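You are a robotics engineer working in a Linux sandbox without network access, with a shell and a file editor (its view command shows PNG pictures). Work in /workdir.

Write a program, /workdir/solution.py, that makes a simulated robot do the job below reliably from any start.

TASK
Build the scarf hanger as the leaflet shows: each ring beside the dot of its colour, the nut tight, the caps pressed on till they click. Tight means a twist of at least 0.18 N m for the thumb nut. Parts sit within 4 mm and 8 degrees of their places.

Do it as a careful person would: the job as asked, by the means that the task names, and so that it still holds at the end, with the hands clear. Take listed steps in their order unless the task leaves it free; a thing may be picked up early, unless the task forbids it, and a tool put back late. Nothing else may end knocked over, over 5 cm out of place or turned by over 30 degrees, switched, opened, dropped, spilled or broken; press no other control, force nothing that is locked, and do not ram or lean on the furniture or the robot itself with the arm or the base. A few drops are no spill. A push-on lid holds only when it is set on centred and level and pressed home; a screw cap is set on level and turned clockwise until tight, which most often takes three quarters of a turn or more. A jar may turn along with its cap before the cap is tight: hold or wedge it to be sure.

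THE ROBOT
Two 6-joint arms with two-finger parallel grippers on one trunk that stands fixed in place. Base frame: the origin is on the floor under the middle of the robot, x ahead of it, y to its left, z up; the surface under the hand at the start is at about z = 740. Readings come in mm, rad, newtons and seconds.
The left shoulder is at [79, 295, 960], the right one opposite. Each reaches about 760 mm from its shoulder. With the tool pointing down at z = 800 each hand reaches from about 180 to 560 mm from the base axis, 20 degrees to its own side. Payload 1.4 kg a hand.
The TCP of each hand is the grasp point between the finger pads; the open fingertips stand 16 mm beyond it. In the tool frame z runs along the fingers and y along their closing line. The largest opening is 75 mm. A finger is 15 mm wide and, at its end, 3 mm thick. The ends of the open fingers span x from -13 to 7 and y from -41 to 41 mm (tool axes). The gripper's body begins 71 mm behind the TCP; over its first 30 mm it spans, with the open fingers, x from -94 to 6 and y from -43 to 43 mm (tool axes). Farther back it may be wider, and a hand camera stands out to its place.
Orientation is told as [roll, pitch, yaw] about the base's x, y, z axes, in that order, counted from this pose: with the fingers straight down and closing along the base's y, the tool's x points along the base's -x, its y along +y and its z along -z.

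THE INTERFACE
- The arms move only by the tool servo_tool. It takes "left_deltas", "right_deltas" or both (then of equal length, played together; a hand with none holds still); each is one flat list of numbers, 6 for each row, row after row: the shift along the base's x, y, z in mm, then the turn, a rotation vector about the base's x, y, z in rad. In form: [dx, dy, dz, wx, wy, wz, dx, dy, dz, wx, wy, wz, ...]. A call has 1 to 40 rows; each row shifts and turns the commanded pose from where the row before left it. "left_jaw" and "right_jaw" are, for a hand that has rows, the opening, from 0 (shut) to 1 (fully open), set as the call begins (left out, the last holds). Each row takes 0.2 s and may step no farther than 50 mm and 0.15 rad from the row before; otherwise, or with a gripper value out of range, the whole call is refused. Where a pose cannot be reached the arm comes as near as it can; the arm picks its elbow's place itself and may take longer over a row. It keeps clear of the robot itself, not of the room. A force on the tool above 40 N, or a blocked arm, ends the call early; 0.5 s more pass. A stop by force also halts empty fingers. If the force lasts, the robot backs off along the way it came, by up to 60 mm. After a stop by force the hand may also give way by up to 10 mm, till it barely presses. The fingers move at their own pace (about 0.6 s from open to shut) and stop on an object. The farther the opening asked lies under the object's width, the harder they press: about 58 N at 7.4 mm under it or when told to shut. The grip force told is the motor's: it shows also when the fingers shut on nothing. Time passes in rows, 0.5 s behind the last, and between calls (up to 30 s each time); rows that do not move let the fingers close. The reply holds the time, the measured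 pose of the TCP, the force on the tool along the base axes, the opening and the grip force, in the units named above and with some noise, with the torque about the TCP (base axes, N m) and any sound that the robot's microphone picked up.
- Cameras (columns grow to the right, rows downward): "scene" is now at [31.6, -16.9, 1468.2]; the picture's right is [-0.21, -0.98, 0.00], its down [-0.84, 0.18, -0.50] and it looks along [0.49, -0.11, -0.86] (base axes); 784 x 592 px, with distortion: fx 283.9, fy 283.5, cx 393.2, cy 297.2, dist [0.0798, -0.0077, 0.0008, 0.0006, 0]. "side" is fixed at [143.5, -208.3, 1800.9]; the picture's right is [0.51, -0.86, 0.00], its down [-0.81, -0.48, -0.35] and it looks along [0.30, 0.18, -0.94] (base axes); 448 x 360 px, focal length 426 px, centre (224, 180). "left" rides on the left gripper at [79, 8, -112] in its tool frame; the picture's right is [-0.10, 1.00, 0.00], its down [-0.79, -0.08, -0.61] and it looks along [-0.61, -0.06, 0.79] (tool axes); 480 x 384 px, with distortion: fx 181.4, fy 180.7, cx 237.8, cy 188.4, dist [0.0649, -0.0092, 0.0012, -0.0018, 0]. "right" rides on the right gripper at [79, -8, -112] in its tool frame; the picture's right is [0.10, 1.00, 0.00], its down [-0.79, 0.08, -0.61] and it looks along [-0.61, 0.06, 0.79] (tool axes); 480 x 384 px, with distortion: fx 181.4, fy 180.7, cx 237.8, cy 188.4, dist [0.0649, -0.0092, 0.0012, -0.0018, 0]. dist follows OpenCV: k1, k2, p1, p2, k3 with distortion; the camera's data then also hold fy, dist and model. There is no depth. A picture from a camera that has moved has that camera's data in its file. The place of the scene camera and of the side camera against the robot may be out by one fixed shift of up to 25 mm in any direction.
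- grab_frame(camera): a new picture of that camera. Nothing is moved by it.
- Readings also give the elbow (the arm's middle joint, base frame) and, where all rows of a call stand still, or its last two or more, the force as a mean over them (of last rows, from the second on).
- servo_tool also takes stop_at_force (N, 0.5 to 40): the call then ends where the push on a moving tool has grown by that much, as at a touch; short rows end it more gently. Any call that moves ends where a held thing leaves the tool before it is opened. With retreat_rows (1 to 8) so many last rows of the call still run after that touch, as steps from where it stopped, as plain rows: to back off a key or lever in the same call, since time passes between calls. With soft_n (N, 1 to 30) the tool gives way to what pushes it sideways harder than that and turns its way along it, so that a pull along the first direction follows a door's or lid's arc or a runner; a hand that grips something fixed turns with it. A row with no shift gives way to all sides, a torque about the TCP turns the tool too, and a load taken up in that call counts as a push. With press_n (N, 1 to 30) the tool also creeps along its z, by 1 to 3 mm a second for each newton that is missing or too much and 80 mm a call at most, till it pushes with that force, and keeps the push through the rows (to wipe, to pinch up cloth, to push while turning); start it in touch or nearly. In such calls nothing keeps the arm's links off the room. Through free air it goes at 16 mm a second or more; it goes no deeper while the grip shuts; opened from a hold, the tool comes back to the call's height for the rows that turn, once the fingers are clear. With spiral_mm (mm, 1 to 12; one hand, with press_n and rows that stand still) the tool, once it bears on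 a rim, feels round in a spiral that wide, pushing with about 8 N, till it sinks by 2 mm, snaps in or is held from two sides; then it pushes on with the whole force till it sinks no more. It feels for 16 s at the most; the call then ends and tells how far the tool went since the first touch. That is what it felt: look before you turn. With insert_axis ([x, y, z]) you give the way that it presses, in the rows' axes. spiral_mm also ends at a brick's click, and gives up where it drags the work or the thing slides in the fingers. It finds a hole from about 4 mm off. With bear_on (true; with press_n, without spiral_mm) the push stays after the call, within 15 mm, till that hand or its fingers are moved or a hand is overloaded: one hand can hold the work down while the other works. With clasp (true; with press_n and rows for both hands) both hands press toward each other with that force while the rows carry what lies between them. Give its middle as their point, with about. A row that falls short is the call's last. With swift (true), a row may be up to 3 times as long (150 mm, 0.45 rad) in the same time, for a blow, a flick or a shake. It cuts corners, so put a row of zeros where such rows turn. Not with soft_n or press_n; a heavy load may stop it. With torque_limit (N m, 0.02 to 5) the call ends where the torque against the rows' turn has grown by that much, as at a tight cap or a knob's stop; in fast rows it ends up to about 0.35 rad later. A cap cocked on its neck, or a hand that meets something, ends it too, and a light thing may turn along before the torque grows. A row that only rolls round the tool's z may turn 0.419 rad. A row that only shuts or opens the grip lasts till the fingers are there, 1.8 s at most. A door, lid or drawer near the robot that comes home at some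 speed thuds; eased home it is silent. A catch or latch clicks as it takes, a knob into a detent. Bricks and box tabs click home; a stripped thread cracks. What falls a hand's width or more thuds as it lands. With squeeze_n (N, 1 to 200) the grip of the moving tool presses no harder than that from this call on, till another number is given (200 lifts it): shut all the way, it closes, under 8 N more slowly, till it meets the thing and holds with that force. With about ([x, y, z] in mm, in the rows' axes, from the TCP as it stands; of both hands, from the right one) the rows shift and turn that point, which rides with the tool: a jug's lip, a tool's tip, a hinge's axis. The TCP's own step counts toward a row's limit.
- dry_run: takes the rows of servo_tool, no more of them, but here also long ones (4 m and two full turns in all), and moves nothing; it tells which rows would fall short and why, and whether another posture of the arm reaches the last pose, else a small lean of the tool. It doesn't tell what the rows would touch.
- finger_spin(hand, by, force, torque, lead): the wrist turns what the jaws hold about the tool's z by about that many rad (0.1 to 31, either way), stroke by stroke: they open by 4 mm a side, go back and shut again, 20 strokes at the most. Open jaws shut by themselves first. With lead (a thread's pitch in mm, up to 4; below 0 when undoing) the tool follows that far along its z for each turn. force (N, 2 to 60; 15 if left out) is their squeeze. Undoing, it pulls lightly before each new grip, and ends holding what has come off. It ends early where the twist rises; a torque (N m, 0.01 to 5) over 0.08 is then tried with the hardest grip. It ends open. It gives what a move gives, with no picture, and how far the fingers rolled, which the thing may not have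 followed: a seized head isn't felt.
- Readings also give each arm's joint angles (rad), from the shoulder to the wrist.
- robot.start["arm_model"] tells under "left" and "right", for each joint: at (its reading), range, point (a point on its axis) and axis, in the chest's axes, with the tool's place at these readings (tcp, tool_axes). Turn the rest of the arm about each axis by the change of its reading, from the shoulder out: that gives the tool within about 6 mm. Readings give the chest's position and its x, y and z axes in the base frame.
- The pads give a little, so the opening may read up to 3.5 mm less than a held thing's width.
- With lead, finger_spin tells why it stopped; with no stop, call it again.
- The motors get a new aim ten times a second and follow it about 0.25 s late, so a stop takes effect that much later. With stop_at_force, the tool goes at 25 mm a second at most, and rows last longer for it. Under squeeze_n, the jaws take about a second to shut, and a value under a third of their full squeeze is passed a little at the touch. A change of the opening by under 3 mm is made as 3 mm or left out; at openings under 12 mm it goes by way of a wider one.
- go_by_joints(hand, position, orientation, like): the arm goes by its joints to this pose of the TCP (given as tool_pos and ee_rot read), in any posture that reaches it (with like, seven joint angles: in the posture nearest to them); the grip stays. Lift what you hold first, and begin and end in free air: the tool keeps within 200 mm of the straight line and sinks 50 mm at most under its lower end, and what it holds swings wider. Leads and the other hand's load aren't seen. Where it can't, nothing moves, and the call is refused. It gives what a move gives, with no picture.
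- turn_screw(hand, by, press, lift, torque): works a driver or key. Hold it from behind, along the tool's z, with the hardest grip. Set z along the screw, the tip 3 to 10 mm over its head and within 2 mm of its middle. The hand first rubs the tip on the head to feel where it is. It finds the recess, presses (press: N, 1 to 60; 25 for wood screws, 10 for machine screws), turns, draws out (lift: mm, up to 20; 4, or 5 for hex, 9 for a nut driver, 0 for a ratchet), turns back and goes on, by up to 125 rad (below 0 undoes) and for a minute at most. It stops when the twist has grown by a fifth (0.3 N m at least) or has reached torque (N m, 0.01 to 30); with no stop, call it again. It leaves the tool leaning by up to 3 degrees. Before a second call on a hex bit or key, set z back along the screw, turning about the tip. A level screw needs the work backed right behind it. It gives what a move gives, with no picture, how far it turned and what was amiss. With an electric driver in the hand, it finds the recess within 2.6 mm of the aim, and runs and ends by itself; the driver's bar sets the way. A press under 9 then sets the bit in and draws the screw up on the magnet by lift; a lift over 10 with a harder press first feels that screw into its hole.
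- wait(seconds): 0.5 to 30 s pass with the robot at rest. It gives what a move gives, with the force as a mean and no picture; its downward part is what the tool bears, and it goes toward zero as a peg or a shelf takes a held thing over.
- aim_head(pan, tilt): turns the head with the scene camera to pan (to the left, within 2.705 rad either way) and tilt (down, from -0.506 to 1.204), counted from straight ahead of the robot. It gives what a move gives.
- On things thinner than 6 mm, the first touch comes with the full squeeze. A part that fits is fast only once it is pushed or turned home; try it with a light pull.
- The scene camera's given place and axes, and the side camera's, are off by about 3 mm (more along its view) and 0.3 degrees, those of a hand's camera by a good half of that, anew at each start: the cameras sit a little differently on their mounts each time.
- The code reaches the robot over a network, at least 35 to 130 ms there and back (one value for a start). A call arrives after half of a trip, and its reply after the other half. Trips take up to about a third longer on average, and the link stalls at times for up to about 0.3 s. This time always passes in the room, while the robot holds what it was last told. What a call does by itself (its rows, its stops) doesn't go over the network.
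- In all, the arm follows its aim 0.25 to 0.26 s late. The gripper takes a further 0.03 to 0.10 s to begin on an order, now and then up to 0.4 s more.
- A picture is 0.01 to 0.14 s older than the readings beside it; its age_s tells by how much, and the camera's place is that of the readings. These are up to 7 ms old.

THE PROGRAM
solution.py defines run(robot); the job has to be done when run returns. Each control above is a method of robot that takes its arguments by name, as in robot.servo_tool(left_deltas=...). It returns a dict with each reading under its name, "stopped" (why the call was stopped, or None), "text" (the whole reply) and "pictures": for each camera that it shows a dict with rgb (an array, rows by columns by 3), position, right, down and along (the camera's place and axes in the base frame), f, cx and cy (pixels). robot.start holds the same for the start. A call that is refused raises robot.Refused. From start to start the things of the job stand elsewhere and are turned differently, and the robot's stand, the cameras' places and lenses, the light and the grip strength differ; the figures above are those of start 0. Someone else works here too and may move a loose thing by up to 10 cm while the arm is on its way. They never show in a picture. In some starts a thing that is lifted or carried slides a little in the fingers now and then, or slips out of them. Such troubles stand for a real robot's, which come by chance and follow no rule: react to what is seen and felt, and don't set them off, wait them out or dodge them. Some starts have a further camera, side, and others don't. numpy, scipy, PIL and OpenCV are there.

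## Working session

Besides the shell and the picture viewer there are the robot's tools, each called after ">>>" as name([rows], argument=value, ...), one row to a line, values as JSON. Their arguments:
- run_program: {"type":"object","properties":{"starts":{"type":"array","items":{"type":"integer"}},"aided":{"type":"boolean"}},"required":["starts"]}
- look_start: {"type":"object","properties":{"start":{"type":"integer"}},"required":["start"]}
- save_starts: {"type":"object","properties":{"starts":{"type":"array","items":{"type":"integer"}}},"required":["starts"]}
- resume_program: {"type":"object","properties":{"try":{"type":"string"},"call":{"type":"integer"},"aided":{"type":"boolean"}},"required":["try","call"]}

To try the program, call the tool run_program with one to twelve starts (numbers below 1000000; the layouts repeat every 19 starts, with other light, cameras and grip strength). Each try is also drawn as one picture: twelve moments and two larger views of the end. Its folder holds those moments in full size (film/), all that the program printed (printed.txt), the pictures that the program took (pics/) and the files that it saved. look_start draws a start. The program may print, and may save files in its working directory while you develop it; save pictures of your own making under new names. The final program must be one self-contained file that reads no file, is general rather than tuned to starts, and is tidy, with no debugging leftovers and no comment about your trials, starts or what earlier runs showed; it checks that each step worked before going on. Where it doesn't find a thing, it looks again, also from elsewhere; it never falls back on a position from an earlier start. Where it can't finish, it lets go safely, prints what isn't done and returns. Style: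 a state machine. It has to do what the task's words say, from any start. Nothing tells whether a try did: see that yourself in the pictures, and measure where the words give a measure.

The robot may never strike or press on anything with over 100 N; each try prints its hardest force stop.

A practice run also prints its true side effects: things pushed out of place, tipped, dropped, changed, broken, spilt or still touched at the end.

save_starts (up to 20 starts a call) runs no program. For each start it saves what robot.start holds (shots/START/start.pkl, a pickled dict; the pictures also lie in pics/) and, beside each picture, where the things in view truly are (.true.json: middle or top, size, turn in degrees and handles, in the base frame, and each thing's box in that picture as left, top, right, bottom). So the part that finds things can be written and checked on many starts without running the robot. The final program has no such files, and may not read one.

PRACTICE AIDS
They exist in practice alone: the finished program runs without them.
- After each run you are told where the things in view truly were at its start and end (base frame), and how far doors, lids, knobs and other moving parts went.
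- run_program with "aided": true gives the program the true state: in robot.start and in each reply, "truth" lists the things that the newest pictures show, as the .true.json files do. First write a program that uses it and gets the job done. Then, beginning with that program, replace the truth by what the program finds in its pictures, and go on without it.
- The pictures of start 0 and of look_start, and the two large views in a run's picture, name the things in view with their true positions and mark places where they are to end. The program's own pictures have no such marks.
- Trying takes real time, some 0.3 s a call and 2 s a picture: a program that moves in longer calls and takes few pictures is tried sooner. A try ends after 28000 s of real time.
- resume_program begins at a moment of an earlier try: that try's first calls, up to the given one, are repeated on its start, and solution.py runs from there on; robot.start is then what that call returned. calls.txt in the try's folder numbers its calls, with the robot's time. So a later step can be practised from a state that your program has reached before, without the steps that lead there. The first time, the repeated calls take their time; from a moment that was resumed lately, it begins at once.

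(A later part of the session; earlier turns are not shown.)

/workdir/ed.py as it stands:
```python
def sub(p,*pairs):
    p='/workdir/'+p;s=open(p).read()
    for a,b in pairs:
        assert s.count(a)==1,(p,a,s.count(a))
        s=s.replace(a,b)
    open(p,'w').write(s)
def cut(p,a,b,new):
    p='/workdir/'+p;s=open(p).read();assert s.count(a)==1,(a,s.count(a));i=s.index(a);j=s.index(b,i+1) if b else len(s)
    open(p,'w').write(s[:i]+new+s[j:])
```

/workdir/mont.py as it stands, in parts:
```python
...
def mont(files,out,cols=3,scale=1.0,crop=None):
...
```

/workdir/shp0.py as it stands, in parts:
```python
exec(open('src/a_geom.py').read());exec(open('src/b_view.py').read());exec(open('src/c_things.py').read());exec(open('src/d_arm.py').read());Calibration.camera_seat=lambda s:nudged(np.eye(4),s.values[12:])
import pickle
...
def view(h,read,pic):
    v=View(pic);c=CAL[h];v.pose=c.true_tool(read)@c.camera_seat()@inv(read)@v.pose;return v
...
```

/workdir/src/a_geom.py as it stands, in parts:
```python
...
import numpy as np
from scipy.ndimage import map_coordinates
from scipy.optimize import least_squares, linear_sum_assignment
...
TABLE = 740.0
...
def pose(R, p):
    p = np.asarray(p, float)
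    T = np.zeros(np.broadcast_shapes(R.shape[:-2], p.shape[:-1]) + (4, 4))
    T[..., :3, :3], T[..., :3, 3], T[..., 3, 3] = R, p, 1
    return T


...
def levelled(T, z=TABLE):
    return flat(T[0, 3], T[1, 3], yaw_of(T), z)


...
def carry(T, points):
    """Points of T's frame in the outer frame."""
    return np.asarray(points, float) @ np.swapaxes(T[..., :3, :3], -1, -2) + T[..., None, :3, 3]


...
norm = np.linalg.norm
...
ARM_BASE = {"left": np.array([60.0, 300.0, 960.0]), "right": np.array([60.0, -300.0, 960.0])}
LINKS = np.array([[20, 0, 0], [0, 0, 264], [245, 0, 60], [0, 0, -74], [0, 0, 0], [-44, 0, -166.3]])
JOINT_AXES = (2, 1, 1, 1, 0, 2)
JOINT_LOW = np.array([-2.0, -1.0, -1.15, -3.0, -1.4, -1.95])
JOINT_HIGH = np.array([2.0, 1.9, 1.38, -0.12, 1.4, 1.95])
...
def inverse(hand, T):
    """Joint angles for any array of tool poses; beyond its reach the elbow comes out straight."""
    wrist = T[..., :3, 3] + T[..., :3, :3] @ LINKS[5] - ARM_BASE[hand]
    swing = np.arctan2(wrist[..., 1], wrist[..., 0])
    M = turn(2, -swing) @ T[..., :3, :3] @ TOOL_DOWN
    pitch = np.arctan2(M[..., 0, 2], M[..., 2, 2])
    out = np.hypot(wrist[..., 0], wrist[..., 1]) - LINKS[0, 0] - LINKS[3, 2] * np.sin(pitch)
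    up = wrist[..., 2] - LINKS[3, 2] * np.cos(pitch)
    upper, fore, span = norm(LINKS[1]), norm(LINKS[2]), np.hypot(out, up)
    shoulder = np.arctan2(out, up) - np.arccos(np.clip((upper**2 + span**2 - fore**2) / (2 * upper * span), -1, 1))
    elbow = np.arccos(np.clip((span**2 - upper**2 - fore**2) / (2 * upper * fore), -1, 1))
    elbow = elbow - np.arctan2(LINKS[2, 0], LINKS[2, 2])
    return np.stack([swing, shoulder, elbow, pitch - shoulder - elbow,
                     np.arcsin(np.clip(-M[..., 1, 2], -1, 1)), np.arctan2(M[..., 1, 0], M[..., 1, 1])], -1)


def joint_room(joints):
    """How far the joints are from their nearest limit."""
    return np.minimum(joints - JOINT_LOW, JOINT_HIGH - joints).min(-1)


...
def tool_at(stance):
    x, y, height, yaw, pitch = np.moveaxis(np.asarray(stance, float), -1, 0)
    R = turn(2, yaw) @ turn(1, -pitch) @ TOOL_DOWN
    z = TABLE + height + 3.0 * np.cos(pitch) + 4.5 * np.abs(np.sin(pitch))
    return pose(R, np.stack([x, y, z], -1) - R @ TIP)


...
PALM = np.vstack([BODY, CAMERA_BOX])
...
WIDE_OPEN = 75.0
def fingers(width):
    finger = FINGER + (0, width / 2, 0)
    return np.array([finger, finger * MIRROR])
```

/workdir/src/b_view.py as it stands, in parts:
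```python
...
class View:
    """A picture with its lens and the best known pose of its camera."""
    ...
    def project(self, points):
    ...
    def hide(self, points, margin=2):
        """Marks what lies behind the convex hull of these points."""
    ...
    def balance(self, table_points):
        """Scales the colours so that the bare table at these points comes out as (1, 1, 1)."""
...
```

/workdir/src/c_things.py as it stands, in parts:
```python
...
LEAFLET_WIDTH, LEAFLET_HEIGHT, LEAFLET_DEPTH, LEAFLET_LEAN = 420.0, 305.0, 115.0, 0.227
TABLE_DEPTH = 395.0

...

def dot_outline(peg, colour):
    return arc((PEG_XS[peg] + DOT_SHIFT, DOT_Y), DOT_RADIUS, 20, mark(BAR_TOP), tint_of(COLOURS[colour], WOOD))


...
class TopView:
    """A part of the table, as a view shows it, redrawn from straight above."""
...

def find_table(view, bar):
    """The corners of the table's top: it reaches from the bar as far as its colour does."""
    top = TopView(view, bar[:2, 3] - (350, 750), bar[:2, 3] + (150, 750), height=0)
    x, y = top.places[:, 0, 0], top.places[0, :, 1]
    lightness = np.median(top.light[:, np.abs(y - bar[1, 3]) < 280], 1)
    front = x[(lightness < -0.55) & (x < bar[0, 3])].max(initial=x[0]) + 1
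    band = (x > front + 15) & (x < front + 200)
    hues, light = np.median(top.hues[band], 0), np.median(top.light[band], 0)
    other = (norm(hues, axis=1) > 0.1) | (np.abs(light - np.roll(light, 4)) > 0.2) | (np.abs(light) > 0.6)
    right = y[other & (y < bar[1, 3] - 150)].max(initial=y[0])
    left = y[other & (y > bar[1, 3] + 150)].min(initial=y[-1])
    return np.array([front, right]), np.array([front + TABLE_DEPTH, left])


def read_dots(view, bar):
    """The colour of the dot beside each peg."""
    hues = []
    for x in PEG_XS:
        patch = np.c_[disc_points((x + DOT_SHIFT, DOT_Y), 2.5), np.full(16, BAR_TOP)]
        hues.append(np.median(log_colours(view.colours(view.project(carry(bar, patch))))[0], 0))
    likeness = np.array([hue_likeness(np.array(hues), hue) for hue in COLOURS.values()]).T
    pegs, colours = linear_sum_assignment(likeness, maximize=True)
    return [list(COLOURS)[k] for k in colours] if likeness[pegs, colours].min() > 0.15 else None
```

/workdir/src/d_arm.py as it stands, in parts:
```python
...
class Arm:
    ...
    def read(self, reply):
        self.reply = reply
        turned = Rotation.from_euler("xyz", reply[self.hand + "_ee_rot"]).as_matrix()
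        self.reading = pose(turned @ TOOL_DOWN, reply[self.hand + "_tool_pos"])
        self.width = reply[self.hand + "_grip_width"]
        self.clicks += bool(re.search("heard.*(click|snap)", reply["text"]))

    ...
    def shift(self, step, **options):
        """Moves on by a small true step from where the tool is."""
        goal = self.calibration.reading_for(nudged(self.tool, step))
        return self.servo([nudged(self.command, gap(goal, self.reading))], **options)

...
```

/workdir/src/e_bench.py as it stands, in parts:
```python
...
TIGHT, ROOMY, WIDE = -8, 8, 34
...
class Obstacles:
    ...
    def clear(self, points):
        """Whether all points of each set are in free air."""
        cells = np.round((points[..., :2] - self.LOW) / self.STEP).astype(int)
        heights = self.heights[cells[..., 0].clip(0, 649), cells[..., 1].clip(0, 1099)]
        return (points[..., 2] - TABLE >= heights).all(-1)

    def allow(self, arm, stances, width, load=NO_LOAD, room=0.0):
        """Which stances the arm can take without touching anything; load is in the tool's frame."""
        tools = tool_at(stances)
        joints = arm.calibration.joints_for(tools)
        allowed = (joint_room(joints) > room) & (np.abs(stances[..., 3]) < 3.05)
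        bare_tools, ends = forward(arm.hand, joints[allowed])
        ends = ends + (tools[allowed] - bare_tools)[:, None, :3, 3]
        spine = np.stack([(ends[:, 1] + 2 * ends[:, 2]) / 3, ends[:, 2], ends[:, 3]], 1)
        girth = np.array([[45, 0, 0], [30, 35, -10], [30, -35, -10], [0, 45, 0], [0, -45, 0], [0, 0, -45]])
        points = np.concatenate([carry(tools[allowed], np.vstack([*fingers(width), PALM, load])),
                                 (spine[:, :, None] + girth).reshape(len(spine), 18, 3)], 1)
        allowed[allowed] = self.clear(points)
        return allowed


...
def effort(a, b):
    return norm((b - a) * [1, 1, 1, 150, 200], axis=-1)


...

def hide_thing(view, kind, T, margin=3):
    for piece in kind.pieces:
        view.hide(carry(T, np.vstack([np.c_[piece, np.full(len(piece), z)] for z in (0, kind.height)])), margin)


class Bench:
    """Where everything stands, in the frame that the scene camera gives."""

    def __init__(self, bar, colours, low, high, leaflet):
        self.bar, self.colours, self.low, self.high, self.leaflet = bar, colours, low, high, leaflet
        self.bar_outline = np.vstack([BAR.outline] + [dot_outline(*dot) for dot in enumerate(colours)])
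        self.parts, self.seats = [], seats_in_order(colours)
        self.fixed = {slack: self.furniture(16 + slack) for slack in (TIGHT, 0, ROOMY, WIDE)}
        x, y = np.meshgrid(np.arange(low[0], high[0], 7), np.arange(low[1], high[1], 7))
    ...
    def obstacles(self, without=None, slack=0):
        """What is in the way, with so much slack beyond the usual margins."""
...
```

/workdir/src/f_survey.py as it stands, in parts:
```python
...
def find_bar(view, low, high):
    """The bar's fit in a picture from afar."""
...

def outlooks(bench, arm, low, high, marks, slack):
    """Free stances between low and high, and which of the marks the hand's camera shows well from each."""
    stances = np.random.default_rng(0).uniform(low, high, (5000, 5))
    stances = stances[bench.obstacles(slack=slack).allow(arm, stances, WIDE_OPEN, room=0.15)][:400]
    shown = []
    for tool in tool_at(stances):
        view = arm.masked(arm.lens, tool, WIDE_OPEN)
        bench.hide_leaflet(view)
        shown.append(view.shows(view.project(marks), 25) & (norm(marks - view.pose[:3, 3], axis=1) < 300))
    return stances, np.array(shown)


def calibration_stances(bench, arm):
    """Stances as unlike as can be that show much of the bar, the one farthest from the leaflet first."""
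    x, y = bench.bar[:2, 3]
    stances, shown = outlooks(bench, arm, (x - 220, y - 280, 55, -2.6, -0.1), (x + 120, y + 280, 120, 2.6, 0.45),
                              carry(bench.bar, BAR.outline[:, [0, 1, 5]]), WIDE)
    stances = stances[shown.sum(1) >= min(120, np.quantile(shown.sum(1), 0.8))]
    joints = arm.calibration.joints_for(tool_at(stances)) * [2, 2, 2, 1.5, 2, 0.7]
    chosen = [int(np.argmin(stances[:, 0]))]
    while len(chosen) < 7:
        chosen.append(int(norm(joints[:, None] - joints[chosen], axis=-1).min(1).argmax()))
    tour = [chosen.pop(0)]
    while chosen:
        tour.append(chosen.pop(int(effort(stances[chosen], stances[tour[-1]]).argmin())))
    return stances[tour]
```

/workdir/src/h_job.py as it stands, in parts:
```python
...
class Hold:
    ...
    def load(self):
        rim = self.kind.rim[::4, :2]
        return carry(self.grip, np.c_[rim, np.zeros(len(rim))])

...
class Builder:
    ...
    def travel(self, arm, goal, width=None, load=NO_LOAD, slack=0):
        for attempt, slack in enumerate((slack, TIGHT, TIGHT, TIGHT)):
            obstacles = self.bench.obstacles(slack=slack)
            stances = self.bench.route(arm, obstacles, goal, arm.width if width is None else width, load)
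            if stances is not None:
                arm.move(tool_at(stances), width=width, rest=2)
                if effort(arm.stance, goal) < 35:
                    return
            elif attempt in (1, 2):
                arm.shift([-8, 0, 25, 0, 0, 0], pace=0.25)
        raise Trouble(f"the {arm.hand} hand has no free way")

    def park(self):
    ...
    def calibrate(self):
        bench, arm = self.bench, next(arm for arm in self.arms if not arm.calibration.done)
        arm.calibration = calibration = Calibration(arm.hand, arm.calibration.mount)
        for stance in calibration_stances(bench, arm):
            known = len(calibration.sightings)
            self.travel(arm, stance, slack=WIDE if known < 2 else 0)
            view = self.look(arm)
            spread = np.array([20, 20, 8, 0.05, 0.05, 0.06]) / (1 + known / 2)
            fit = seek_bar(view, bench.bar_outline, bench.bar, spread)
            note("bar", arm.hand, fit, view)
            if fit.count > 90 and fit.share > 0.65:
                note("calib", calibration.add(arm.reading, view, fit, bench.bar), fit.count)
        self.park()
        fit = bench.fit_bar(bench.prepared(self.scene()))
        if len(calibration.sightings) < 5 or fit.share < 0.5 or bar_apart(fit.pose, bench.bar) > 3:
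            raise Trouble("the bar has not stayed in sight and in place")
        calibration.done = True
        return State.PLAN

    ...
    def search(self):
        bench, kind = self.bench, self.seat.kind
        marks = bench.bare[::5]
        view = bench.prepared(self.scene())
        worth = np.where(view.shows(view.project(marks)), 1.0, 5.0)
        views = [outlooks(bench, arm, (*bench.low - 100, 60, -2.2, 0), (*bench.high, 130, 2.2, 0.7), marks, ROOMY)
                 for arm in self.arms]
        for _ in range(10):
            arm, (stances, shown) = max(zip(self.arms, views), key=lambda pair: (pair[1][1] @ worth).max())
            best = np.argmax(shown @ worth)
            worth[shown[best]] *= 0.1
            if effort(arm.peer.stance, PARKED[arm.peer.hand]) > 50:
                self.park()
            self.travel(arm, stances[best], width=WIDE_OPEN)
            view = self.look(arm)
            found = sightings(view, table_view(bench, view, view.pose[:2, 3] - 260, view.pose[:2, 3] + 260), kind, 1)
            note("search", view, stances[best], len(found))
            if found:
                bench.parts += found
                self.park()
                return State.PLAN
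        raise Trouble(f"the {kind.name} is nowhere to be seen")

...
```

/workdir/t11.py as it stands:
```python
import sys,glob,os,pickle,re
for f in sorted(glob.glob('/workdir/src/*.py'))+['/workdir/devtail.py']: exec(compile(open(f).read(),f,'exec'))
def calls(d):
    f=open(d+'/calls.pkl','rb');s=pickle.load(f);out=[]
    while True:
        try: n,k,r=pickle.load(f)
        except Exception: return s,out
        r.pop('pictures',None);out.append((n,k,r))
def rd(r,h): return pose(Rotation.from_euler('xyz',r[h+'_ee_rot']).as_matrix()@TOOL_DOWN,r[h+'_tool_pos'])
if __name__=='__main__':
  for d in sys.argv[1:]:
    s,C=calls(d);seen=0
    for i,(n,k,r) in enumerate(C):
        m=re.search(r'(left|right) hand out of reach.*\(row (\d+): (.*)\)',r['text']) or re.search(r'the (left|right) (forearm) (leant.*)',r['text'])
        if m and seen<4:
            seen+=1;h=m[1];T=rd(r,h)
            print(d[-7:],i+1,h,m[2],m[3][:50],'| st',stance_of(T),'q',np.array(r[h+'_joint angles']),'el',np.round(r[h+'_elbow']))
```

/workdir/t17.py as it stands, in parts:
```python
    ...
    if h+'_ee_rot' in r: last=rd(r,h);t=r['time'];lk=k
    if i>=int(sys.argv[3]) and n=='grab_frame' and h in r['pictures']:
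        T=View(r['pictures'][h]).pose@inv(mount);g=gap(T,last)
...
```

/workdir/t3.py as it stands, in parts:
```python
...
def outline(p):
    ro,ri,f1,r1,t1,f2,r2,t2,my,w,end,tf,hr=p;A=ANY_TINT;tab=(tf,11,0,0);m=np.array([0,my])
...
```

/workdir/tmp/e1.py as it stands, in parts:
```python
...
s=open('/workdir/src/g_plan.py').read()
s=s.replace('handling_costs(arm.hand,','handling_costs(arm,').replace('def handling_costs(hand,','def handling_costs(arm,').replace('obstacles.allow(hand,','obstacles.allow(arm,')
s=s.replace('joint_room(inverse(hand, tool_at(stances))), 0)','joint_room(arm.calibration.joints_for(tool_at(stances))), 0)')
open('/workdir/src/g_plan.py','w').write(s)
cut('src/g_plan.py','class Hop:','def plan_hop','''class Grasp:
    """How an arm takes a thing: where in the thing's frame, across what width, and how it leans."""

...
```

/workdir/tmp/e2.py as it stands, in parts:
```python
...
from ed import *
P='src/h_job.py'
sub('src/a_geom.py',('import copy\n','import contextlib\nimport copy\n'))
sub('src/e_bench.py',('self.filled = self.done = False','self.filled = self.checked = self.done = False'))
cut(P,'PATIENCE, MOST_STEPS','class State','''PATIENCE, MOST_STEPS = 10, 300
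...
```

```bash
cd /workdir; ls runs/026_start34 | grep -E "pick|SEATED" | head; cat mont.py; python3 - <<'E'
import cv2,glob,numpy as np
ims=[]
for d in ('026_start34','026_start31','026_start37','026_start46'):
    for t in ('pick','SEATED'):
        f=sorted(glob.glob('/workdir/runs/%s/o*_%s.jpg'%(d,t)))[0];im=cv2.imread(f);ims.append(cv2.resize(im[150:650,230:730],None,fx=.8,fy=.8))
cv2.imwrite('/workdir/tmp/a.png',np.vstack([np.hstack(ims[:4]),np.hstack(ims[4:])]))
E
```

```text
o019_pick.jpg
o023_pick.jpg
o033_pick.jpg
o037_pick.jpg
o108_SEATED.jpg
o111_pick.jpg
o115_pick.jpg
o132_SEATED.jpg
o135_pick.jpg
o150_SEATED.jpg
import cv2,sys,numpy as np
def mont(files,out,cols=3,scale=1.0,crop=None):
    ims=[]
    for f in files:
        im=cv2.imread(f) if isinstance(f,str) else f
        if crop: im=im[crop[1]:crop[3],crop[0]:crop[2]]
        im=cv2.resize(im,None,fx=scale,fy=scale,interpolation=cv2.INTER_CUBIC)
        if ims and im.shape!=ims[0].shape: im=cv2.resize(im,ims[0].shape[1::-1])
        if isinstance(f,str): cv2.putText(im,f.split('/')[-1][:-4],(3,14),0,0.5,(0,255,255),1)
        ims.append(im)
    while len(ims)%cols: ims.append(np.zeros_like(ims[0]))
    cv2.imwrite(out,np.vstack([np.hstack(ims[i:i+cols]) for i in range(0,len(ims),cols)]))
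if __name__=='__main__':
    cols=int(sys.argv[1]);scale=float(sys.argv[2]);crop=None;f=sys.argv[3:]
    if ',' in f[0]: crop=[int(x) for x in f[0].split(',')];f=f[1:]
    mont(f,'tmp/a.png',cols,scale,crop)
```

View /workdir/tmp/a.png

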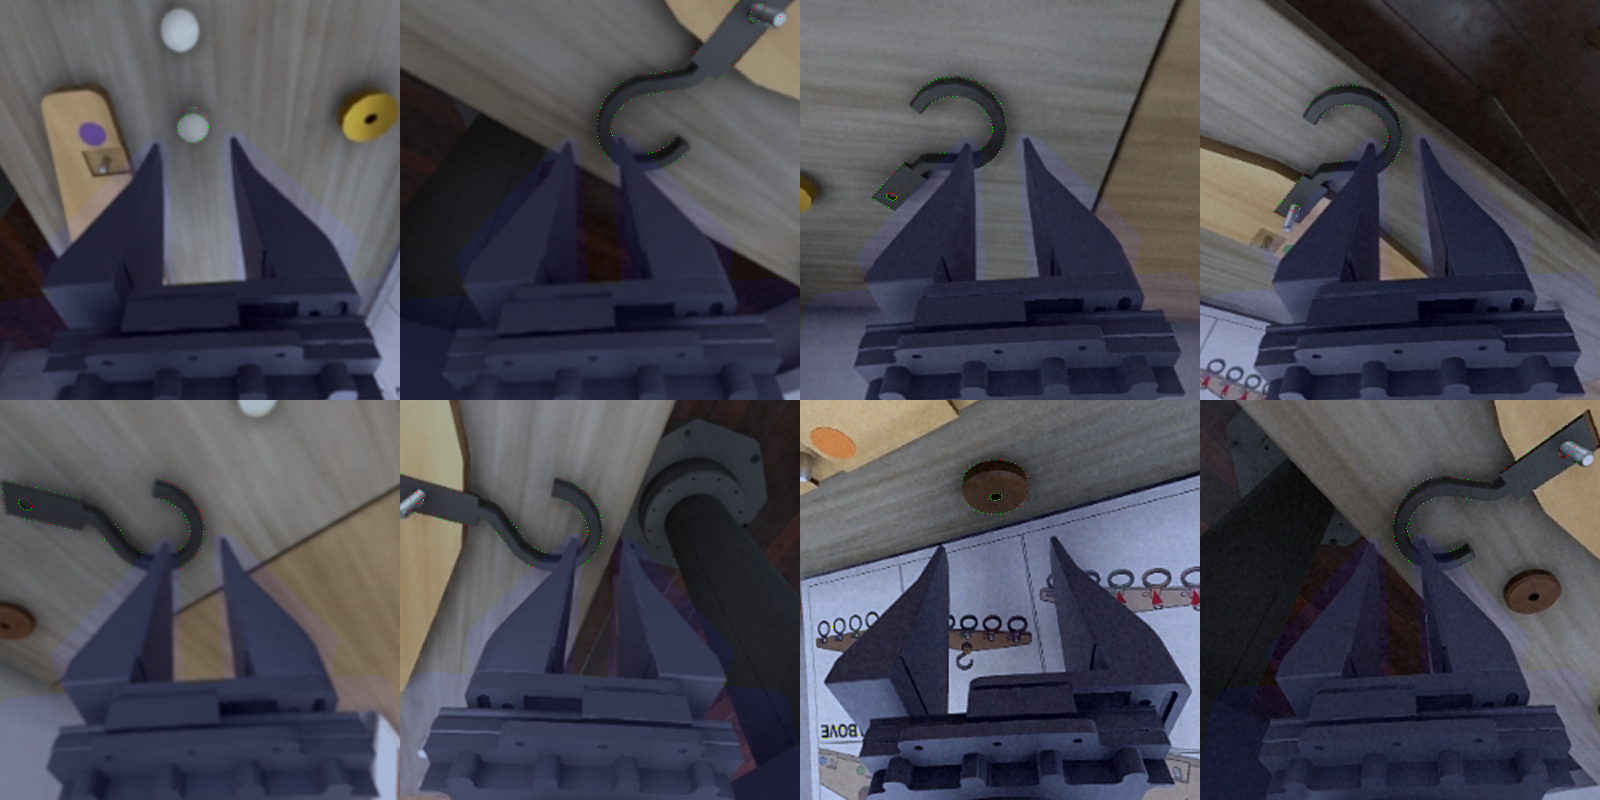

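```bash
cd /workdir; cat t13.py; echo ------; cat t14.py; echo; python3 t14.py | tail -30; cat t_layouts.py
```

```text
from t11 import *
import collections
D=pickle.load(open('runs/027_start0/dry.pkl','rb'))
free=[];hit=[];why=collections.Counter()
for h,S,t in D:
    m=re.search(r'\(row (\d+): ([^;]*);',t)
    k=int(m[1])-1 if m else len(S);why[m[2] if m else 'ok']+=1
    sg=1 if h=='left' else -1
    S=S*[1,sg,1,sg,1]
    free+=list(S[:k])
    if m and 'body' in m[2]: hit.append(np.r_[S[k],k])
free=np.array(free);hit=np.array(hit)
if __name__=='__main__':
    print(why,len(free),len(hit))
    pts=lambda S:carry(tool_at(S[:,:5]),np.vstack([*fingers(75),PALM]))
    F=pts(free);H=pts(hit)
    Hn=H[np.arange(len(H)),H[...,0].argmin(1)]
    F=F.reshape(-1,3);F=F[F[:,0]<260]
    ims=[]
    for lo,hi in ((-200,200),(230,370),(400,700)):
        im=np.full((800,420,3),255,np.uint8);px=lambda P:np.c_[P[:,0]*1.6,800-(P[:,2]-720)*1.6].astype(int)
        for x in range(0,260,50): cv2.line(im,(int(x*1.6),0),(int(x*1.6),800),(200,200,200));cv2.putText(im,str(x),(int(x*1.6),795),0,.4,(0,0,0))
        for z in range(750,1220,50): v=int(800-(z-720)*1.6);cv2.line(im,(0,v),(420,v),(200,200,200));cv2.putText(im,str(z),(0,v),0,.4,(0,0,0))
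        for p in px(F[(F[:,1]>lo)&(F[:,1]<hi)]): cv2.circle(im,tuple(p.tolist()),0,(0,170,0),-1)
        for p in px(Hn[(Hn[:,1]>lo)&(Hn[:,1]<hi)]): cv2.circle(im,tuple(p.tolist()),2,(0,0,255),-1)
        ims.append(im)
    cv2.imwrite('tmp/a.png',np.hstack(ims))
------
from t13 import *
def feats(S):
    T=tool_at(S[:,:5]);P=carry(T,np.vstack([*fingers(75),PALM]));e=forward('left',inverse('left',T))[1]
    deck=norm(np.maximum(np.stack([P[...,0]-130,np.abs(P[...,1])-450,P[...,2]-835],-1),0),axis=-1).min(-1)
    def seg(a,b):
        d=(b-a)[:,None];t=np.clip(((P-a[:,None])*d).sum(-1)/(d*d).sum(-1),0,1);return norm(P-a[:,None]-t[...,None]*d,axis=-1).min(-1)
    base=np.tile([60,300,835.],(len(S),1))
    return np.c_[deck,seg(base,base+(0,0,125)),seg(e[:,0],e[:,1])]
F=feats(free);H=feats(hit)
best=[]
for a in range(20,70,4):
  for b in range(50,120,5):
    for c in range(40,120,5):
        t=np.array([a,b,c]);best.append(((H>t).all(1).sum(),(~(F>t).all(1)).sum(),a,b,c))
for m in (0,1,2,4,8,16): print(min([x for x in best if x[0]<=m],key=lambda x:x[1],default=None))
t=np.array([32,80,70]);m=(H>t).all(1);print(np.c_[hit[m],H[m]][:20])
print(feats(np.array([[330.36,127.42,44.47,0.34,0.8],[212.3,290,173.3,0,.16],[215,520,220,.6,0]])))

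(np.int64(0), np.int64(1722), 44, 65, 40)
(np.int64(1), np.int64(1714), 44, 60, 45)
(np.int64(2), np.int64(1525), 40, 65, 40)
(np.int64(3), np.int64(1514), 40, 60, 45)
(np.int64(8), np.int64(1315), 36, 60, 45)
(np.int64(13), np.int64(1267), 36, 50, 45)
[[ 200.    140.53  100.     -2.08    0.4    20.     33.7   140.25  132.36]
 [ 180.     24.34  100.      0.09    0.6    22.     38.46  226.1   215.6 ]
 [ 190.    -23.21  100.     -2.49    0.2    21.     32.14  280.39  247.58]
 [ 170.     54.21  100.      0.02    0.2    23.     35.35  201.36  188.19]
 [ 160.    444.6   100.      0.16    0.     24.     32.92  102.36   89.63]
 [ 170.     47.93  100.      0.12    0.     23.     32.28  211.11  197.14]
 [ 220.    106.44   60.      0.7     0.4    18.     33.25  190.45  180.95]
 [ 200.    420.05  100.     -0.85    0.6    20.     35.25  124.14  108.08]
 [ 180.    122.81   60.     -0.02    0.2    22.     34.26  148.75  133.73]
 [ 220.      0.74   30.     -1.97    0.6    18.     34.64  242.74  236.68]
 [ 200.    382.73  100.     -0.69    0.6    20.     38.07   88.82   93.46]
 [ 170.    431.53  100.     -0.04    0.4    23.     33.32   99.8    94.41]
 [ 210.   -112.06   60.     -1.8     0.8    19.     32.14  290.64  283.63]
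 [ 260.      4.45   30.     -2.07    0.     14.     34.63  295.46  251.56]
 [ 210.    -68.77   60.     -0.42    0.4    19.     33.25  283.86  261.61]
 [ 190.   -112.6   100.     -0.61    0.4    21.     32.41  303.57  257.75]
 [ 190.    236.4   100.      0.55    0.2    21.     35.13   80.02   78.51]
 [ 220.    -45.45   60.     -1.18    0.2    18.     34.01  245.56  219.95]
 [ 200.    -90.7   100.     -0.92    0.4    20.     34.59  261.89  235.84]
 [ 200.    -74.72  100.     -1.93    0.6    20.     32.13  272.95  255.03]]
[[ 30.54 228.66 214.86]
 [111.86  64.66  32.46]
 [166.71 204.03 115.69]]
import glob,json,os,sys
for f in sorted(glob.glob('/workdir/src/*.py')): exec(compile(open(f).read(),f,'exec'))
exec(open('/workdir/devtail.py').read())
def truth(s):
    T={}
    for f in sorted(glob.glob(f'/workdir/shots/{s}/pics/*.true.json')):
        for t in json.load(open(f))['things']:
            if 'centre' in t: T[(t['name'],tuple(t['centre']))]=t
    return list(T.values())
COL=list(COLOURS)
def layout(s):
    d=pickle.load(open(f'/workdir/shots/{s}/start.pkl','rb'));tr=truth(s);fn=f'/workdir/tmp/lay{s}.pkl'
    b=[t for t in tr if t['name']=='hanger bar'][0];tb=flat(*b['centre'][:2],np.radians(b['yaw']))
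    lo,hi,lf,cs=pickle.load(open(fn,'rb'));ys=[t['centre'][1] for t in tr if t['name'] in('hanger ring','hanger hook','ring cap','thumb nut','clamp disc')]
    if abs(hi[1]-lo[1]-935)>25: c=(max(ys)+min(ys))/2;lo[1]=c-467;hi[1]=c+467
    class R: start=d
    B=Builder(R);B.bench=Bench(tb,COL,lo,hi,lf);cs=iter(cs)
    for t in tr:
        k={'hanger hook':HOOK,'clamp disc':DISC,'thumb nut':NUT,'ring cap':CAP}.get(t['name']) or (RINGS[next(cs)] if t['name']=='hanger ring' else None)
        if k: B.bench.parts.append(Part(k,flat(*t['centre'][:2],np.radians(t['yaw']))@flat(0,{HOOK:-43}.get(k,0 if k.is_round else 31),0,0)))
    return B
def draw(bench,extra=()):
    im=np.full((330,560,3),255,np.uint8);px=lambda P:np.round(np.c_[280-np.asarray(P)[:,1]*.42,350-np.asarray(P)[:,0]*.42]).astype(np.int32)
    cv2.polylines(im,[px(box_points(bench.low[0],bench.high[0],bench.low[1],bench.high[1]))],True,(0,0,0))
    cv2.fillPoly(im,[px(carry(bench.leaflet,np.c_[box_points(-210,210,0,115),np.zeros(4)]))],(200,200,200))
    for h in HANDS: cv2.circle(im,tuple(px([ARM_BASE[h]])[0].tolist()),int(500*.42),(200,220,200))
    C={'pink':(200,120,255),'orange':(0,140,255),'green':(0,170,0),'blue':(255,80,0),'purple':(160,0,130)}
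    for k,T,fill in [(BAR,bench.bar,1)]+[(p.kind,p.pose,1) for p in bench.parts]+[(k,T,0) for k,T in extra]:
        for pc in k.pieces:
            c=C.get(k.name.split()[0],(90,160,200) if k is BAR else (60,60,60));P=[px(carry(T,np.c_[pc,np.zeros(len(pc))]))]
            cv2.fillPoly(im,P,c) if fill else cv2.polylines(im,P,True,(0,0,255))
    return im
if __name__=='__main__':
    ims=[]
    for s in map(int,sys.argv[1:]) if sys.argv[1:] else range(19):
        B=layout(s);im=draw(B.bench,[(t.kind,B.bench.bar@t.pose) for t in B.bench.seats[:8]]);cv2.putText(im,str(s),(5,20),0,.7,(0,0,0),2);ims.append(im[:300])
        lt=[t for t in truth(s) if t['name']=='leaflet']
        print(s,B.bench.low,B.bench.leaflet[:2,3],'%.0f'%np.degrees(yaw_of(B.bench.leaflet)),[(t['centre'],t['yaw'],t.get('size')) for t in lt])
    import mont;mont.mont(ims,"/workdir/tmp/a.png",4,.8)
```

```bash
cd /workdir; cat > t20.py <<'E'
from t13 import *
def feats(S):
    T=tool_at(S[:,:5]);P=carry(T,np.vstack([*fingers(75),PALM]))
    deck=np.max([P[...,0]-130,np.abs(P[...,1])-450,P[...,2]-835],0).min(-1)
    return np.c_[deck,norm(P[...,:2]-(60,300),axis=-1).min(-1)]
F=feats(free);H=feats(hit)
for a in (36,40,44,48):
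    print(a,[(b,int((H>(a,b)).all(1).sum()),int((~(F>(a,b)).all(1)).sum())) for b in (60,70,80,90,100)])
print(len(F),len(H));m=(H>(44,60)).all(1);print(np.c_[hit[m],H[m]])
print(feats(np.array([[330.36,127.42,44.47,0.34,0.8],[212.3,290,173.3,0,.16],[215,520,220,.6,0]])))
E
python3 t20.py
```

```text
36 [(60, 9, 1698), (70, 2, 1920), (80, 2, 2173), (90, 2, 2467), (100, 2, 2775)]
40 [(60, 9, 1950), (70, 2, 2166), (80, 2, 2413), (90, 2, 2697), (100, 2, 3000)]
44 [(60, 7, 2174), (70, 0, 2381), (80, 0, 2628), (90, 0, 2903), (100, 0, 3194)]
48 [(60, 7, 2798), (70, 0, 2986), (80, 0, 3204), (90, 0, 3442), (100, 0, 3691)]
14083 500
[[150.   395.83 160.    -0.08   0.4   25.    65.85  60.76]
 [210.   122.65 160.    -0.92   0.8   19.    66.07  62.11]
 [190.   114.43 160.    -0.86   0.6   21.    65.98  60.06]
 [170.   305.15 160.    -0.91   0.    23.    65.5   60.73]
 [180.   363.47 160.    -0.57   0.4   22.    65.85  62.55]
 [160.   393.55 160.    -0.04   0.6   24.    65.98  60.08]
 [180.   374.91 160.    -0.47   0.6   22.    65.98  62.84]]
[[ 30.54 228.39]
 [ 79.24  23.72]
 [125.5  156.25]]
```

```bash
cd /workdir; cat t_survey.py | head -40; ls shots | tr '\n' ' '; python3 - <<'E'
import json,glob
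t=json.load(open(glob.glob('/workdir/shots/0/pics/*scene*.true.json')[0]));print(t.keys());print([(x['name'],x.get('centre'),x.get('top'),x.get('size')) for x in t['things'] if 'ring' not in x['name']])
E
grep -h "^bench" runs/02[0-6]*/printed.txt | cut -c1-110 | sort -u
```

```text
for f in('a_geom','b_view','c_things'): exec(open(f'src/{f}.py').read())
import pickle,json,time,glob
np.set_printoptions(precision=1,suppress=True,linewidth=190)
def truth(s):
    T={}
    for f in sorted(glob.glob(f'shots/{s}/pics/*.true.json')):
        for t in json.load(open(f))['things']:
            if 'centre' in t: T[(t['name'],tuple(t['centre']))]=t
    return list(T.values())
for s in range(19):
    t0=time.time();d=pickle.load(open(f'shots/{s}/start.pkl','rb'));v=View(d['pictures']['scene']);tr=truth(s)
    X,Y=np.meshgrid(np.arange(380,560,6),np.arange(-350,350,6));v.balance(np.stack([X,Y,0*X+TABLE],-1).reshape(-1,3))
    top=TopView(v,(200,-400),(760,400),11);sc,T=top.matches(BAR)[0]
    f=Fit(v,BAR.outline,T,lying_spread(BAR,20,15));v.pose[:3,3]-=f.pose[:3,3]-T[:3,3]*[0,0,1]-f.pose[:3,3]*[1,1,0];bar=levelled(f.pose)
    b=[t for t in tr if t['name']=='hanger bar'][0];off=bar[:2,3]-b['centre'][:2]
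    lo,hi=find_table(v,bar);lf=find_leaflet(v,(lo[0]+150,bar[1,3]-250),(hi[0]-60,bar[1,3]+250))
    lt=[t for t in tr if t['name']=='leaflet']
    print(s,'bar %.2f %.2f dz %.1f'%(sc,f.share,f.pose[2,3]-TABLE),off,'%.1f'%(np.degrees(yaw_of(bar))-b['yaw']),'table',lo,hi[1]-lo[1],'leaf',None if lf is None else (carry(lf,[[0,57.5,0]])[0,:2]-off,round(np.degrees(yaw_of(lf)))),[(t['centre'][:2],t['yaw']) for t in lt],''.join(c[0] for c in read_dots(v,bar) or '?'))
    if lf is not None:
        f=Fit(v,LEAFLET_FACE,lf@LEAFLET_UPRIGHT,[20,20,2,.1,.1,.1]);print('   lean',np.degrees(np.arcsin(f.pose[2,2])).round(1),f.share.round(2),'top miss',np.median(f.misses[46:62]).round(2),end='')
        X,Y=np.meshgrid(np.linspace(-210,210,9),np.linspace(0,305,9));v.hide(carry(lf@LEAFLET_UPRIGHT,np.stack([X,Y,0*X],-1).reshape(-1,3)))
    top=TopView(v,lo-(10,70),hi+(5,70));o=''
    for k,n,name in [(r,1,'hanger ring') for r in RINGS.values()]+[(HOOK,1,'hanger hook'),(DISC,1,'clamp disc'),(NUT,1,'thumb nut'),(CAP,5,'ring cap')]:
        o+=' '+k.name[:3]
        for sc,T in top.matches(k,n+1):
            if sc<.25: continue
            f=Fit(v,k.outline,T,lying_spread(k),(2,1.5,1.5));c=carry(f.pose,[k.middle])[0,:2]-off
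            e=min([norm(c-t['centre'][:2]) for t in tr if t['name']==name]+[999]);o+=' %.2f/%.1f:%.0f'%(sc,f.share,e)
    print(o,'%.1fs'%(time.time()-t0))
0 1 10 11 12 13 14 15 16 17 18 2 3 4 5 6 7 8 9 dict_keys(['time_s', 'things'])
[('hanger bar', [427.0, -65.0, 755.0], None, [400.0, 75.0, 31.0]), ('hanger hook', [526.0, 339.0, 746.0], None, [58.0, 108.0, 11.0]), ('clamp disc', [627.0, 311.0, 744.0], None, [36.0, 36.0, 9.0]), ('thumb nut', [647.0, 221.0, 746.0], None, [28.0, 28.0, 13.0]), ('lip balm', [290.0, -675.0, 772.0], None, [18.0, 18.0, 64.0]), ('rolled undercap', [210.0, -675.0, 775.0], None, [35.0, 35.0, 70.0])]
bench [ 472.13 -107.18] 67.96 [ 339.13 -563.18] [734.13 378.82] [608.74 -97.21] ['pink', 'orange', 'green', 'b
bench [ 505.7  -168.55] 116.14 [ 358.7  -612.55] [753.7  317.45] [ 641.17 -150.  ] ['pink', 'orange', 'green',
bench [284.75  12.71] -90.04 [ 183.75 -455.29] [578.75 476.71] [455.93  14.31] ['pink', 'orange', 'green', 'bl
bench [299.15  -3.59] -90.11 [ 198.15 -473.59] [593.15 460.41] [470.96  -2.62] ['pink', 'orange', 'green', 'bl
bench [330.02 -11.5 ] -80.61 [ 247.02 -455.5 ] [642.02 478.5 ] [449.78  -5.27] ['pink', 'orange', 'green', 'bl
bench [337.02  12.98] -98.57 [ 244.02 -483.02] [639.02 450.98] [524.33 -18.95] ['pink', 'orange', 'green', 'bl
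bench [348.65  44.37] 91.98 [ 297.65 -453.63] [692.65 480.37] [580.55  29.55] ['pink', 'orange', 'green', 'blu
bench [353.06  16.41] -98.74 [ 260.06 -477.59] [655.06 452.41] [539.99 -16.33] ['pink', 'orange', 'green', 'bl
bench [424.37 -77.1 ] -91.88 [ 297.37 -531.1 ] [692.37 402.9 ] [539.28 -50.79] ['pink', 'orange', 'green', 'bl
bench [437.01  61.31] -91.84 [ 254.01 -336.69] [649.01 513.31] [525.39  58.04] ['pink', 'orange', 'green', 'bl
bench [445.89  -0.93] 94.40 [ 296.89 -476.93] [691.89 459.07] [578.98 -14.82] ['pink', 'orange', 'green', 'blu
bench [454.22   4.55] 94.26 [ 305.22 -469.45] [700.22 464.55] [586.99  -9.26] ['pink', 'orange', 'green', 'blu
bench [486.36 -48.29] 113.35 [ 339.36 -520.29] [734.36 415.71] [620.92 -53.27] ['pink', 'orange', 'green', 'bl
bench [547.33 -97.4 ] -89.95 [ 514.33 -373.4 ] [909.33 372.6 ] [686.45 -97.31] ['pink', 'orange', 'green', 'bl
```

```bash
cd /workdir; cat > t21.py <<'E'
from t11 import *
import json,mont
def cases():
    if os.path.exists('tmp/tables.pkl'): D=pickle.load(open('tmp/tables.pkl','rb'))
    else: D={}
    def add(name,pic):
        v=View(pic);x, y = np.meshgrid(np.arange(380, 560, 6), np.arange(-350, 350, 6));v.balance(np.c_[x.ravel(), y.ravel(), np.full(x.size, TABLE)])
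        try: fit=find_bar(v,(200,-400),(760,400))
        except Trouble: print('nobar',name);return
        v.pose[2,3]-=fit.pose[2,3]-TABLE;D[name]=(v.__dict__,levelled(fit.pose))
    for s in range(19):
        if 'shot%d'%s not in D: add('shot%d'%s,pickle.load(open(f'shots/{s}/start.pkl','rb'))['pictures']['scene'])
    for d in sorted(glob.glob('runs/*_start*'))[::-1]:
        name='run'+d.split('start')[1]
        if name in D or not os.path.exists(d+'/calls.pkl') or not open(d+'/printed.txt').read().startswith('== 0 EXPLORE'): continue
        f=open(d+'/calls.pkl','rb');pickle.load(f)
        for _ in range(6):
            n,k,r=pickle.load(f)
            if n=='grab_frame': add(name,r['pictures']['scene']);break
    pickle.dump(D,open('tmp/tables.pkl','wb'))
    out={}
    for k,(d,bar) in D.items(): v=object.__new__(View);v.__dict__.update(d);out[k]=v,bar
    return out
if __name__=='__main__':
    ims=[]
    for k,(v,bar) in cases().items():
        if sys.argv[1:] and not any(a in k for a in sys.argv[1:]): continue
        lo,hi=find_table(v,bar);top=TopView(v,bar[:2,3]-(330,750),bar[:2,3]+(330,750),0);p=v.project(top.places).astype(np.float32)
        im=np.clip(cv2.remap(v.rgb,p[...,0],p[...,1],1)[...,::-1]*120,0,255).astype(np.uint8).copy()
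        a,b=[tuple(((c-top.low)/2)[::-1].astype(int).tolist()) for c in (lo,hi)];cv2.rectangle(im,a,b,(0,0,255));im=im[::-1,::-1].copy();cv2.putText(im,k,(5,30),0,1,(0,255,255),2);ims.append(im)
    mont.mont(ims,'tmp/a.png',5,.42)
E
time python3 t21.py
```

```text
real	0m37.727s
user	0m35.398s
sys	0m1.940s
```

View /workdir/tmp/a.png

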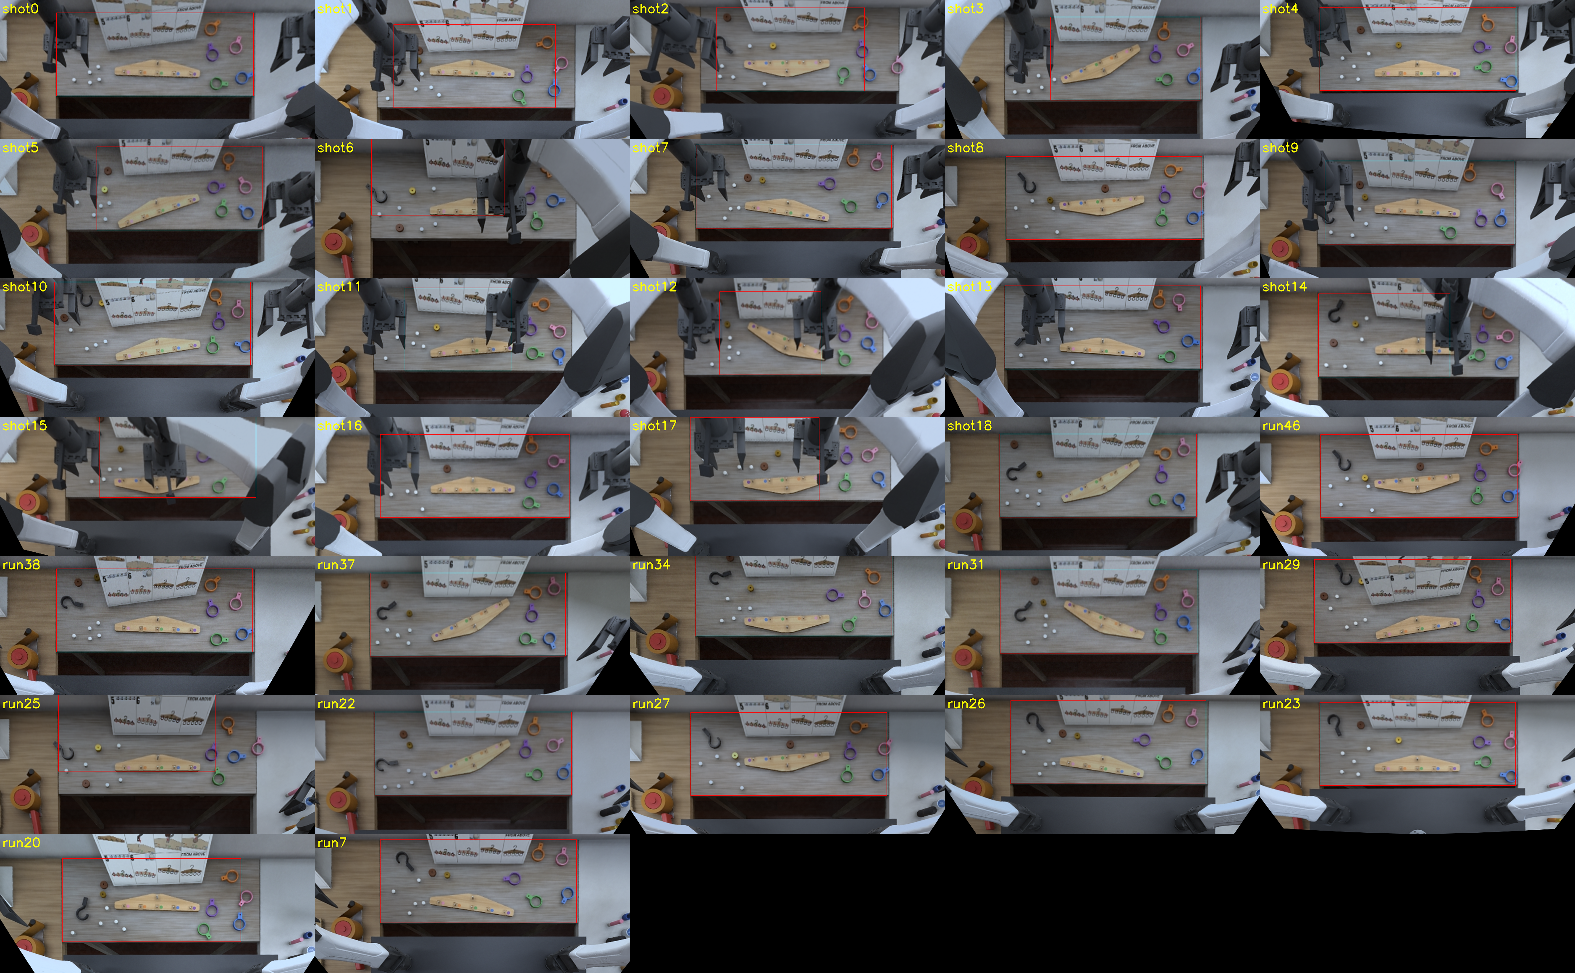

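```bash
cd /workdir; cp -r src bak/src_026; cat > /tmp/e1.py <<'E'
import sys;sys.path.insert(0,'/workdir')
from ed import *
# table
sub('src/c_things.py',("TABLE_DEPTH = 395.0","TABLE_SIZE = np.array([395.0, 934.0])"),
 ("def dot_outline(peg",'''def hide_thing(view, kind, T, margin=3):
    for piece in kind.pieces:
        view.hide(carry(T, np.vstack([np.c_[piece, np.full(len(piece), z)] for z in (0, kind.height)])), margin)


def dot_outline(peg'''))
cut('src/e_bench.py','def hide_thing(','class Bench:','')
cut('src/c_things.py','def find_table(','def read_dots(','''def steps_in(profile, count=8):
    """How much the mean of so many entries from each place on exceeds that of those before it."""
    return correlate1d(profile, np.repeat([-1 / count, 1 / count], count), axis=0, mode="nearest")


def find_table(view, bar):
    """The corners of the table's top: the rectangle of its size round the bar whose edges show best."""
    top = TopView(view, bar[:2, 3] - (350, 750), bar[:2, 3] + (200, 750), height=0)
    x, y = top.places[:, 0, 0], top.places[0, :, 1]
    lightness = np.median(top.light[:, np.abs(y - bar[1, 3]) < 450], 1)
    front = x[np.argmax(steps_in(lightness) * (x < bar[0, 3] - 20))] - 1
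    band = (x > front + 15) & (x < front + 200)
    edges = np.sqrt(norm(steps_in(np.median(np.dstack([3 * top.hues, top.light])[band], 0)), axis=1))
    width = int(TABLE_SIZE[1] / top.STEP)
    low = np.array([front, y[np.argmax(edges[:-width] + edges[width:])] - 1])
    return low, low + TABLE_SIZE


''')
sub('src/a_geom.py',("import map_coordinates","import correlate1d, map_coordinates"),
 ("JOINT_LOW = np.array([-2.0, -1.0, -1.15,","STRAIGHT_ELBOW = -np.arctan2(LINKS[2, 0], LINKS[2, 2])\nJOINT_LOW = np.array([-2.0, -1.0, -1.5,"),
 ("    elbow = elbow - np.arctan2(LINKS[2, 0], LINKS[2, 2])\n","    elbow = elbow + STRAIGHT_ELBOW\n"),
 ('''    """How far the joints are from their nearest limit."""
    return np.minimum(joints - JOINT_LOW, JOINT_HIGH - joints).min(-1)
''','''    """How far the joints are from their nearest limit, or the arm from the end of its reach."""
    reach = 0.8 * np.maximum(joints[..., 2] - STRAIGHT_ELBOW, 0) ** 2 - 0.05
    return np.minimum(np.minimum(joints - JOINT_LOW, JOINT_HIGH - joints).min(-1), reach)


def body_room(hand, points):
    """How far each set of a hand's points keeps from the robot's deck and from the foot of its arm."""
    deck = np.max([points[..., 0] - 178, np.abs(points[..., 1]) - 498, points[..., 2] - 883], 0)
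    return np.minimum(deck, norm(points[..., :2] - ARM_BASE[hand][:2], axis=-1) - 78).min(-1)
'''))
sub('src/e_bench.py',('''        points = np.concatenate([carry(tools[allowed], np.vstack([*fingers(width), PALM, load])),
                                 (spine[:, :, None] + girth).reshape(len(spine), 18, 3)], 1)
        allowed[allowed] = self.clear(points)
''','''        hand = np.vstack([*fingers(width), PALM])
        points = np.concatenate([carry(tools[allowed], np.vstack([hand, load])),
                                 (spine[:, :, None] + girth).reshape(len(spine), 18, 3)], 1)
        allowed[allowed] = self.clear(points) & (body_room(arm.hand, carry(bare_tools, hand)) > 100 * room)
'''))
sub('src/f_survey.py',('''def outlooks(bench, arm, low, high, marks, slack):''','''def outlooks(bench, arm, low, high, marks, slack, attempt):'''),
 ("np.random.default_rng(0).uniform(low, high, (5000, 5))","np.random.default_rng(attempt).uniform(low, high, (5000, 5))"),
 ('''def calibration_stances(bench, arm):
    """Stances as unlike as can be that show much of the bar, the one farthest from the leaflet first."""''',
  '''def calibration_stances(bench, arm, attempt):
    """Stances as unlike as can be that show much of the bar, the one farthest from the leaflet first.
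    Each is within reach by what is known of the arm when its turn comes."""'''),
 ("BAR.outline[:, [0, 1, 5]]), WIDE)","BAR.outline[:, [0, 1, 5]]), WIDE, attempt)"),
 ('''    tour = [chosen.pop(0)]
    while chosen:
        tour.append(chosen.pop(int(effort(stances[chosen], stances[tour[-1]]).argmin())))
    return stances[tour]
''','''    stance, obstacles = stances[chosen[0]], bench.obstacles(slack=ROOMY)
    while chosen:
        stance = stances[chosen.pop(int(effort(stances[chosen], stance).argmin()))]
        yield stances[np.argmin(effort(stances, stance) + 999 * ~obstacles.allow(arm, stances, WIDE_OPEN, room=0.12))]
'''))
sub('src/h_job.py',("calibration_stances(bench, arm):","calibration_stances(bench, arm, self.setbacks):"),
 ('''        views = [outlooks(bench, arm, (*bench.low - 100, 60, -2.2, 0), (*bench.high, 130, 2.2, 0.7), marks, ROOMY)
                 for arm in self.arms]''','''        views = [outlooks(bench, arm, (*bench.low - 100, 60, -2.2, 0), (*bench.high, 130, 2.2, 0.7), marks, ROOMY,
                          self.setbacks) for arm in self.arms]'''),
 ('''            elif attempt in (1, 2):
                arm.shift([-8, 0, 25, 0, 0, 0], pace=0.25)
''','''            if attempt in (1, 2):
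                inward = np.r_[ARM_BASE[arm.hand][:2] * (0, 0.8) + (340, 0) - arm.stance[:2]]
                arm.shift([*(12 * inward / max(norm(inward), 12)), 25, 0, 0, 0], pace=0.25)
'''))
E
python3 /tmp/e1.py; cat > t22.py <<'E'
from t21 import *
for k,(v,bar) in cases().items():
    lo,hi=find_table(v,bar);print(k,np.round(lo).astype(int),np.round(lo-bar[:2,3]).astype(int),end=' | ')
E
python3 t22.py; python3 t21.py run
```

```text
shot0 [ 311 -523] [-129 -463] | shot1 [ 244 -440] [-185 -497] | shot2 [ 248 -246] [-103 -363] | shot3 [ 337 -606] [-149 -551] | shot4 [  -9 -317] [-309 -313] | shot5 [ 341 -574] [-105 -505] | shot6 [ 413 -553] [-147 -453] | shot7 [ 241 -491] [ -95 -505] | shot8 [ 305 -472] [-151 -485] | shot9 [ 309 -510] [-173 -463] | shot10 [ 240 -483] [ -85 -455] | shot11 [ 351 -593] [-113 -475] | shot12 [ 336 -618] [-133 -491] | shot13 [ 350 -641] [-103 -633] | shot14 [ 306 -209] [-143 -197] | shot15 [ 294 -456] [ -55 -497] | shot16 [ 289 -512] [-151 -469] | shot17 [ 295 -219] [ -71 -193] | shot18 [ 357 -612] [-149 -451] | run46 [ 297 -486] [-149 -485] | run38 [ 297 -762] [-127 -685] | run37 [ 359 -898] [-147 -729] | run34 [ 296 -465] [ -53 -509] | run31 [ 337 -566] [-135 -459] | run29 [ 245 -465] [ -85 -453] | run25 [ 404 -570] [-143 -473] | run22 [ 337 -523] [-149 -475] | run27 [ 303 -480] [-151 -485] | run26 [ 258 -487] [ -95 -503] | run23 [ -44 -220] [-329 -233] | run20 [ 252 -126] [-185 -187] | run7 [ 242 -492] [ -95 -505] | 
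```

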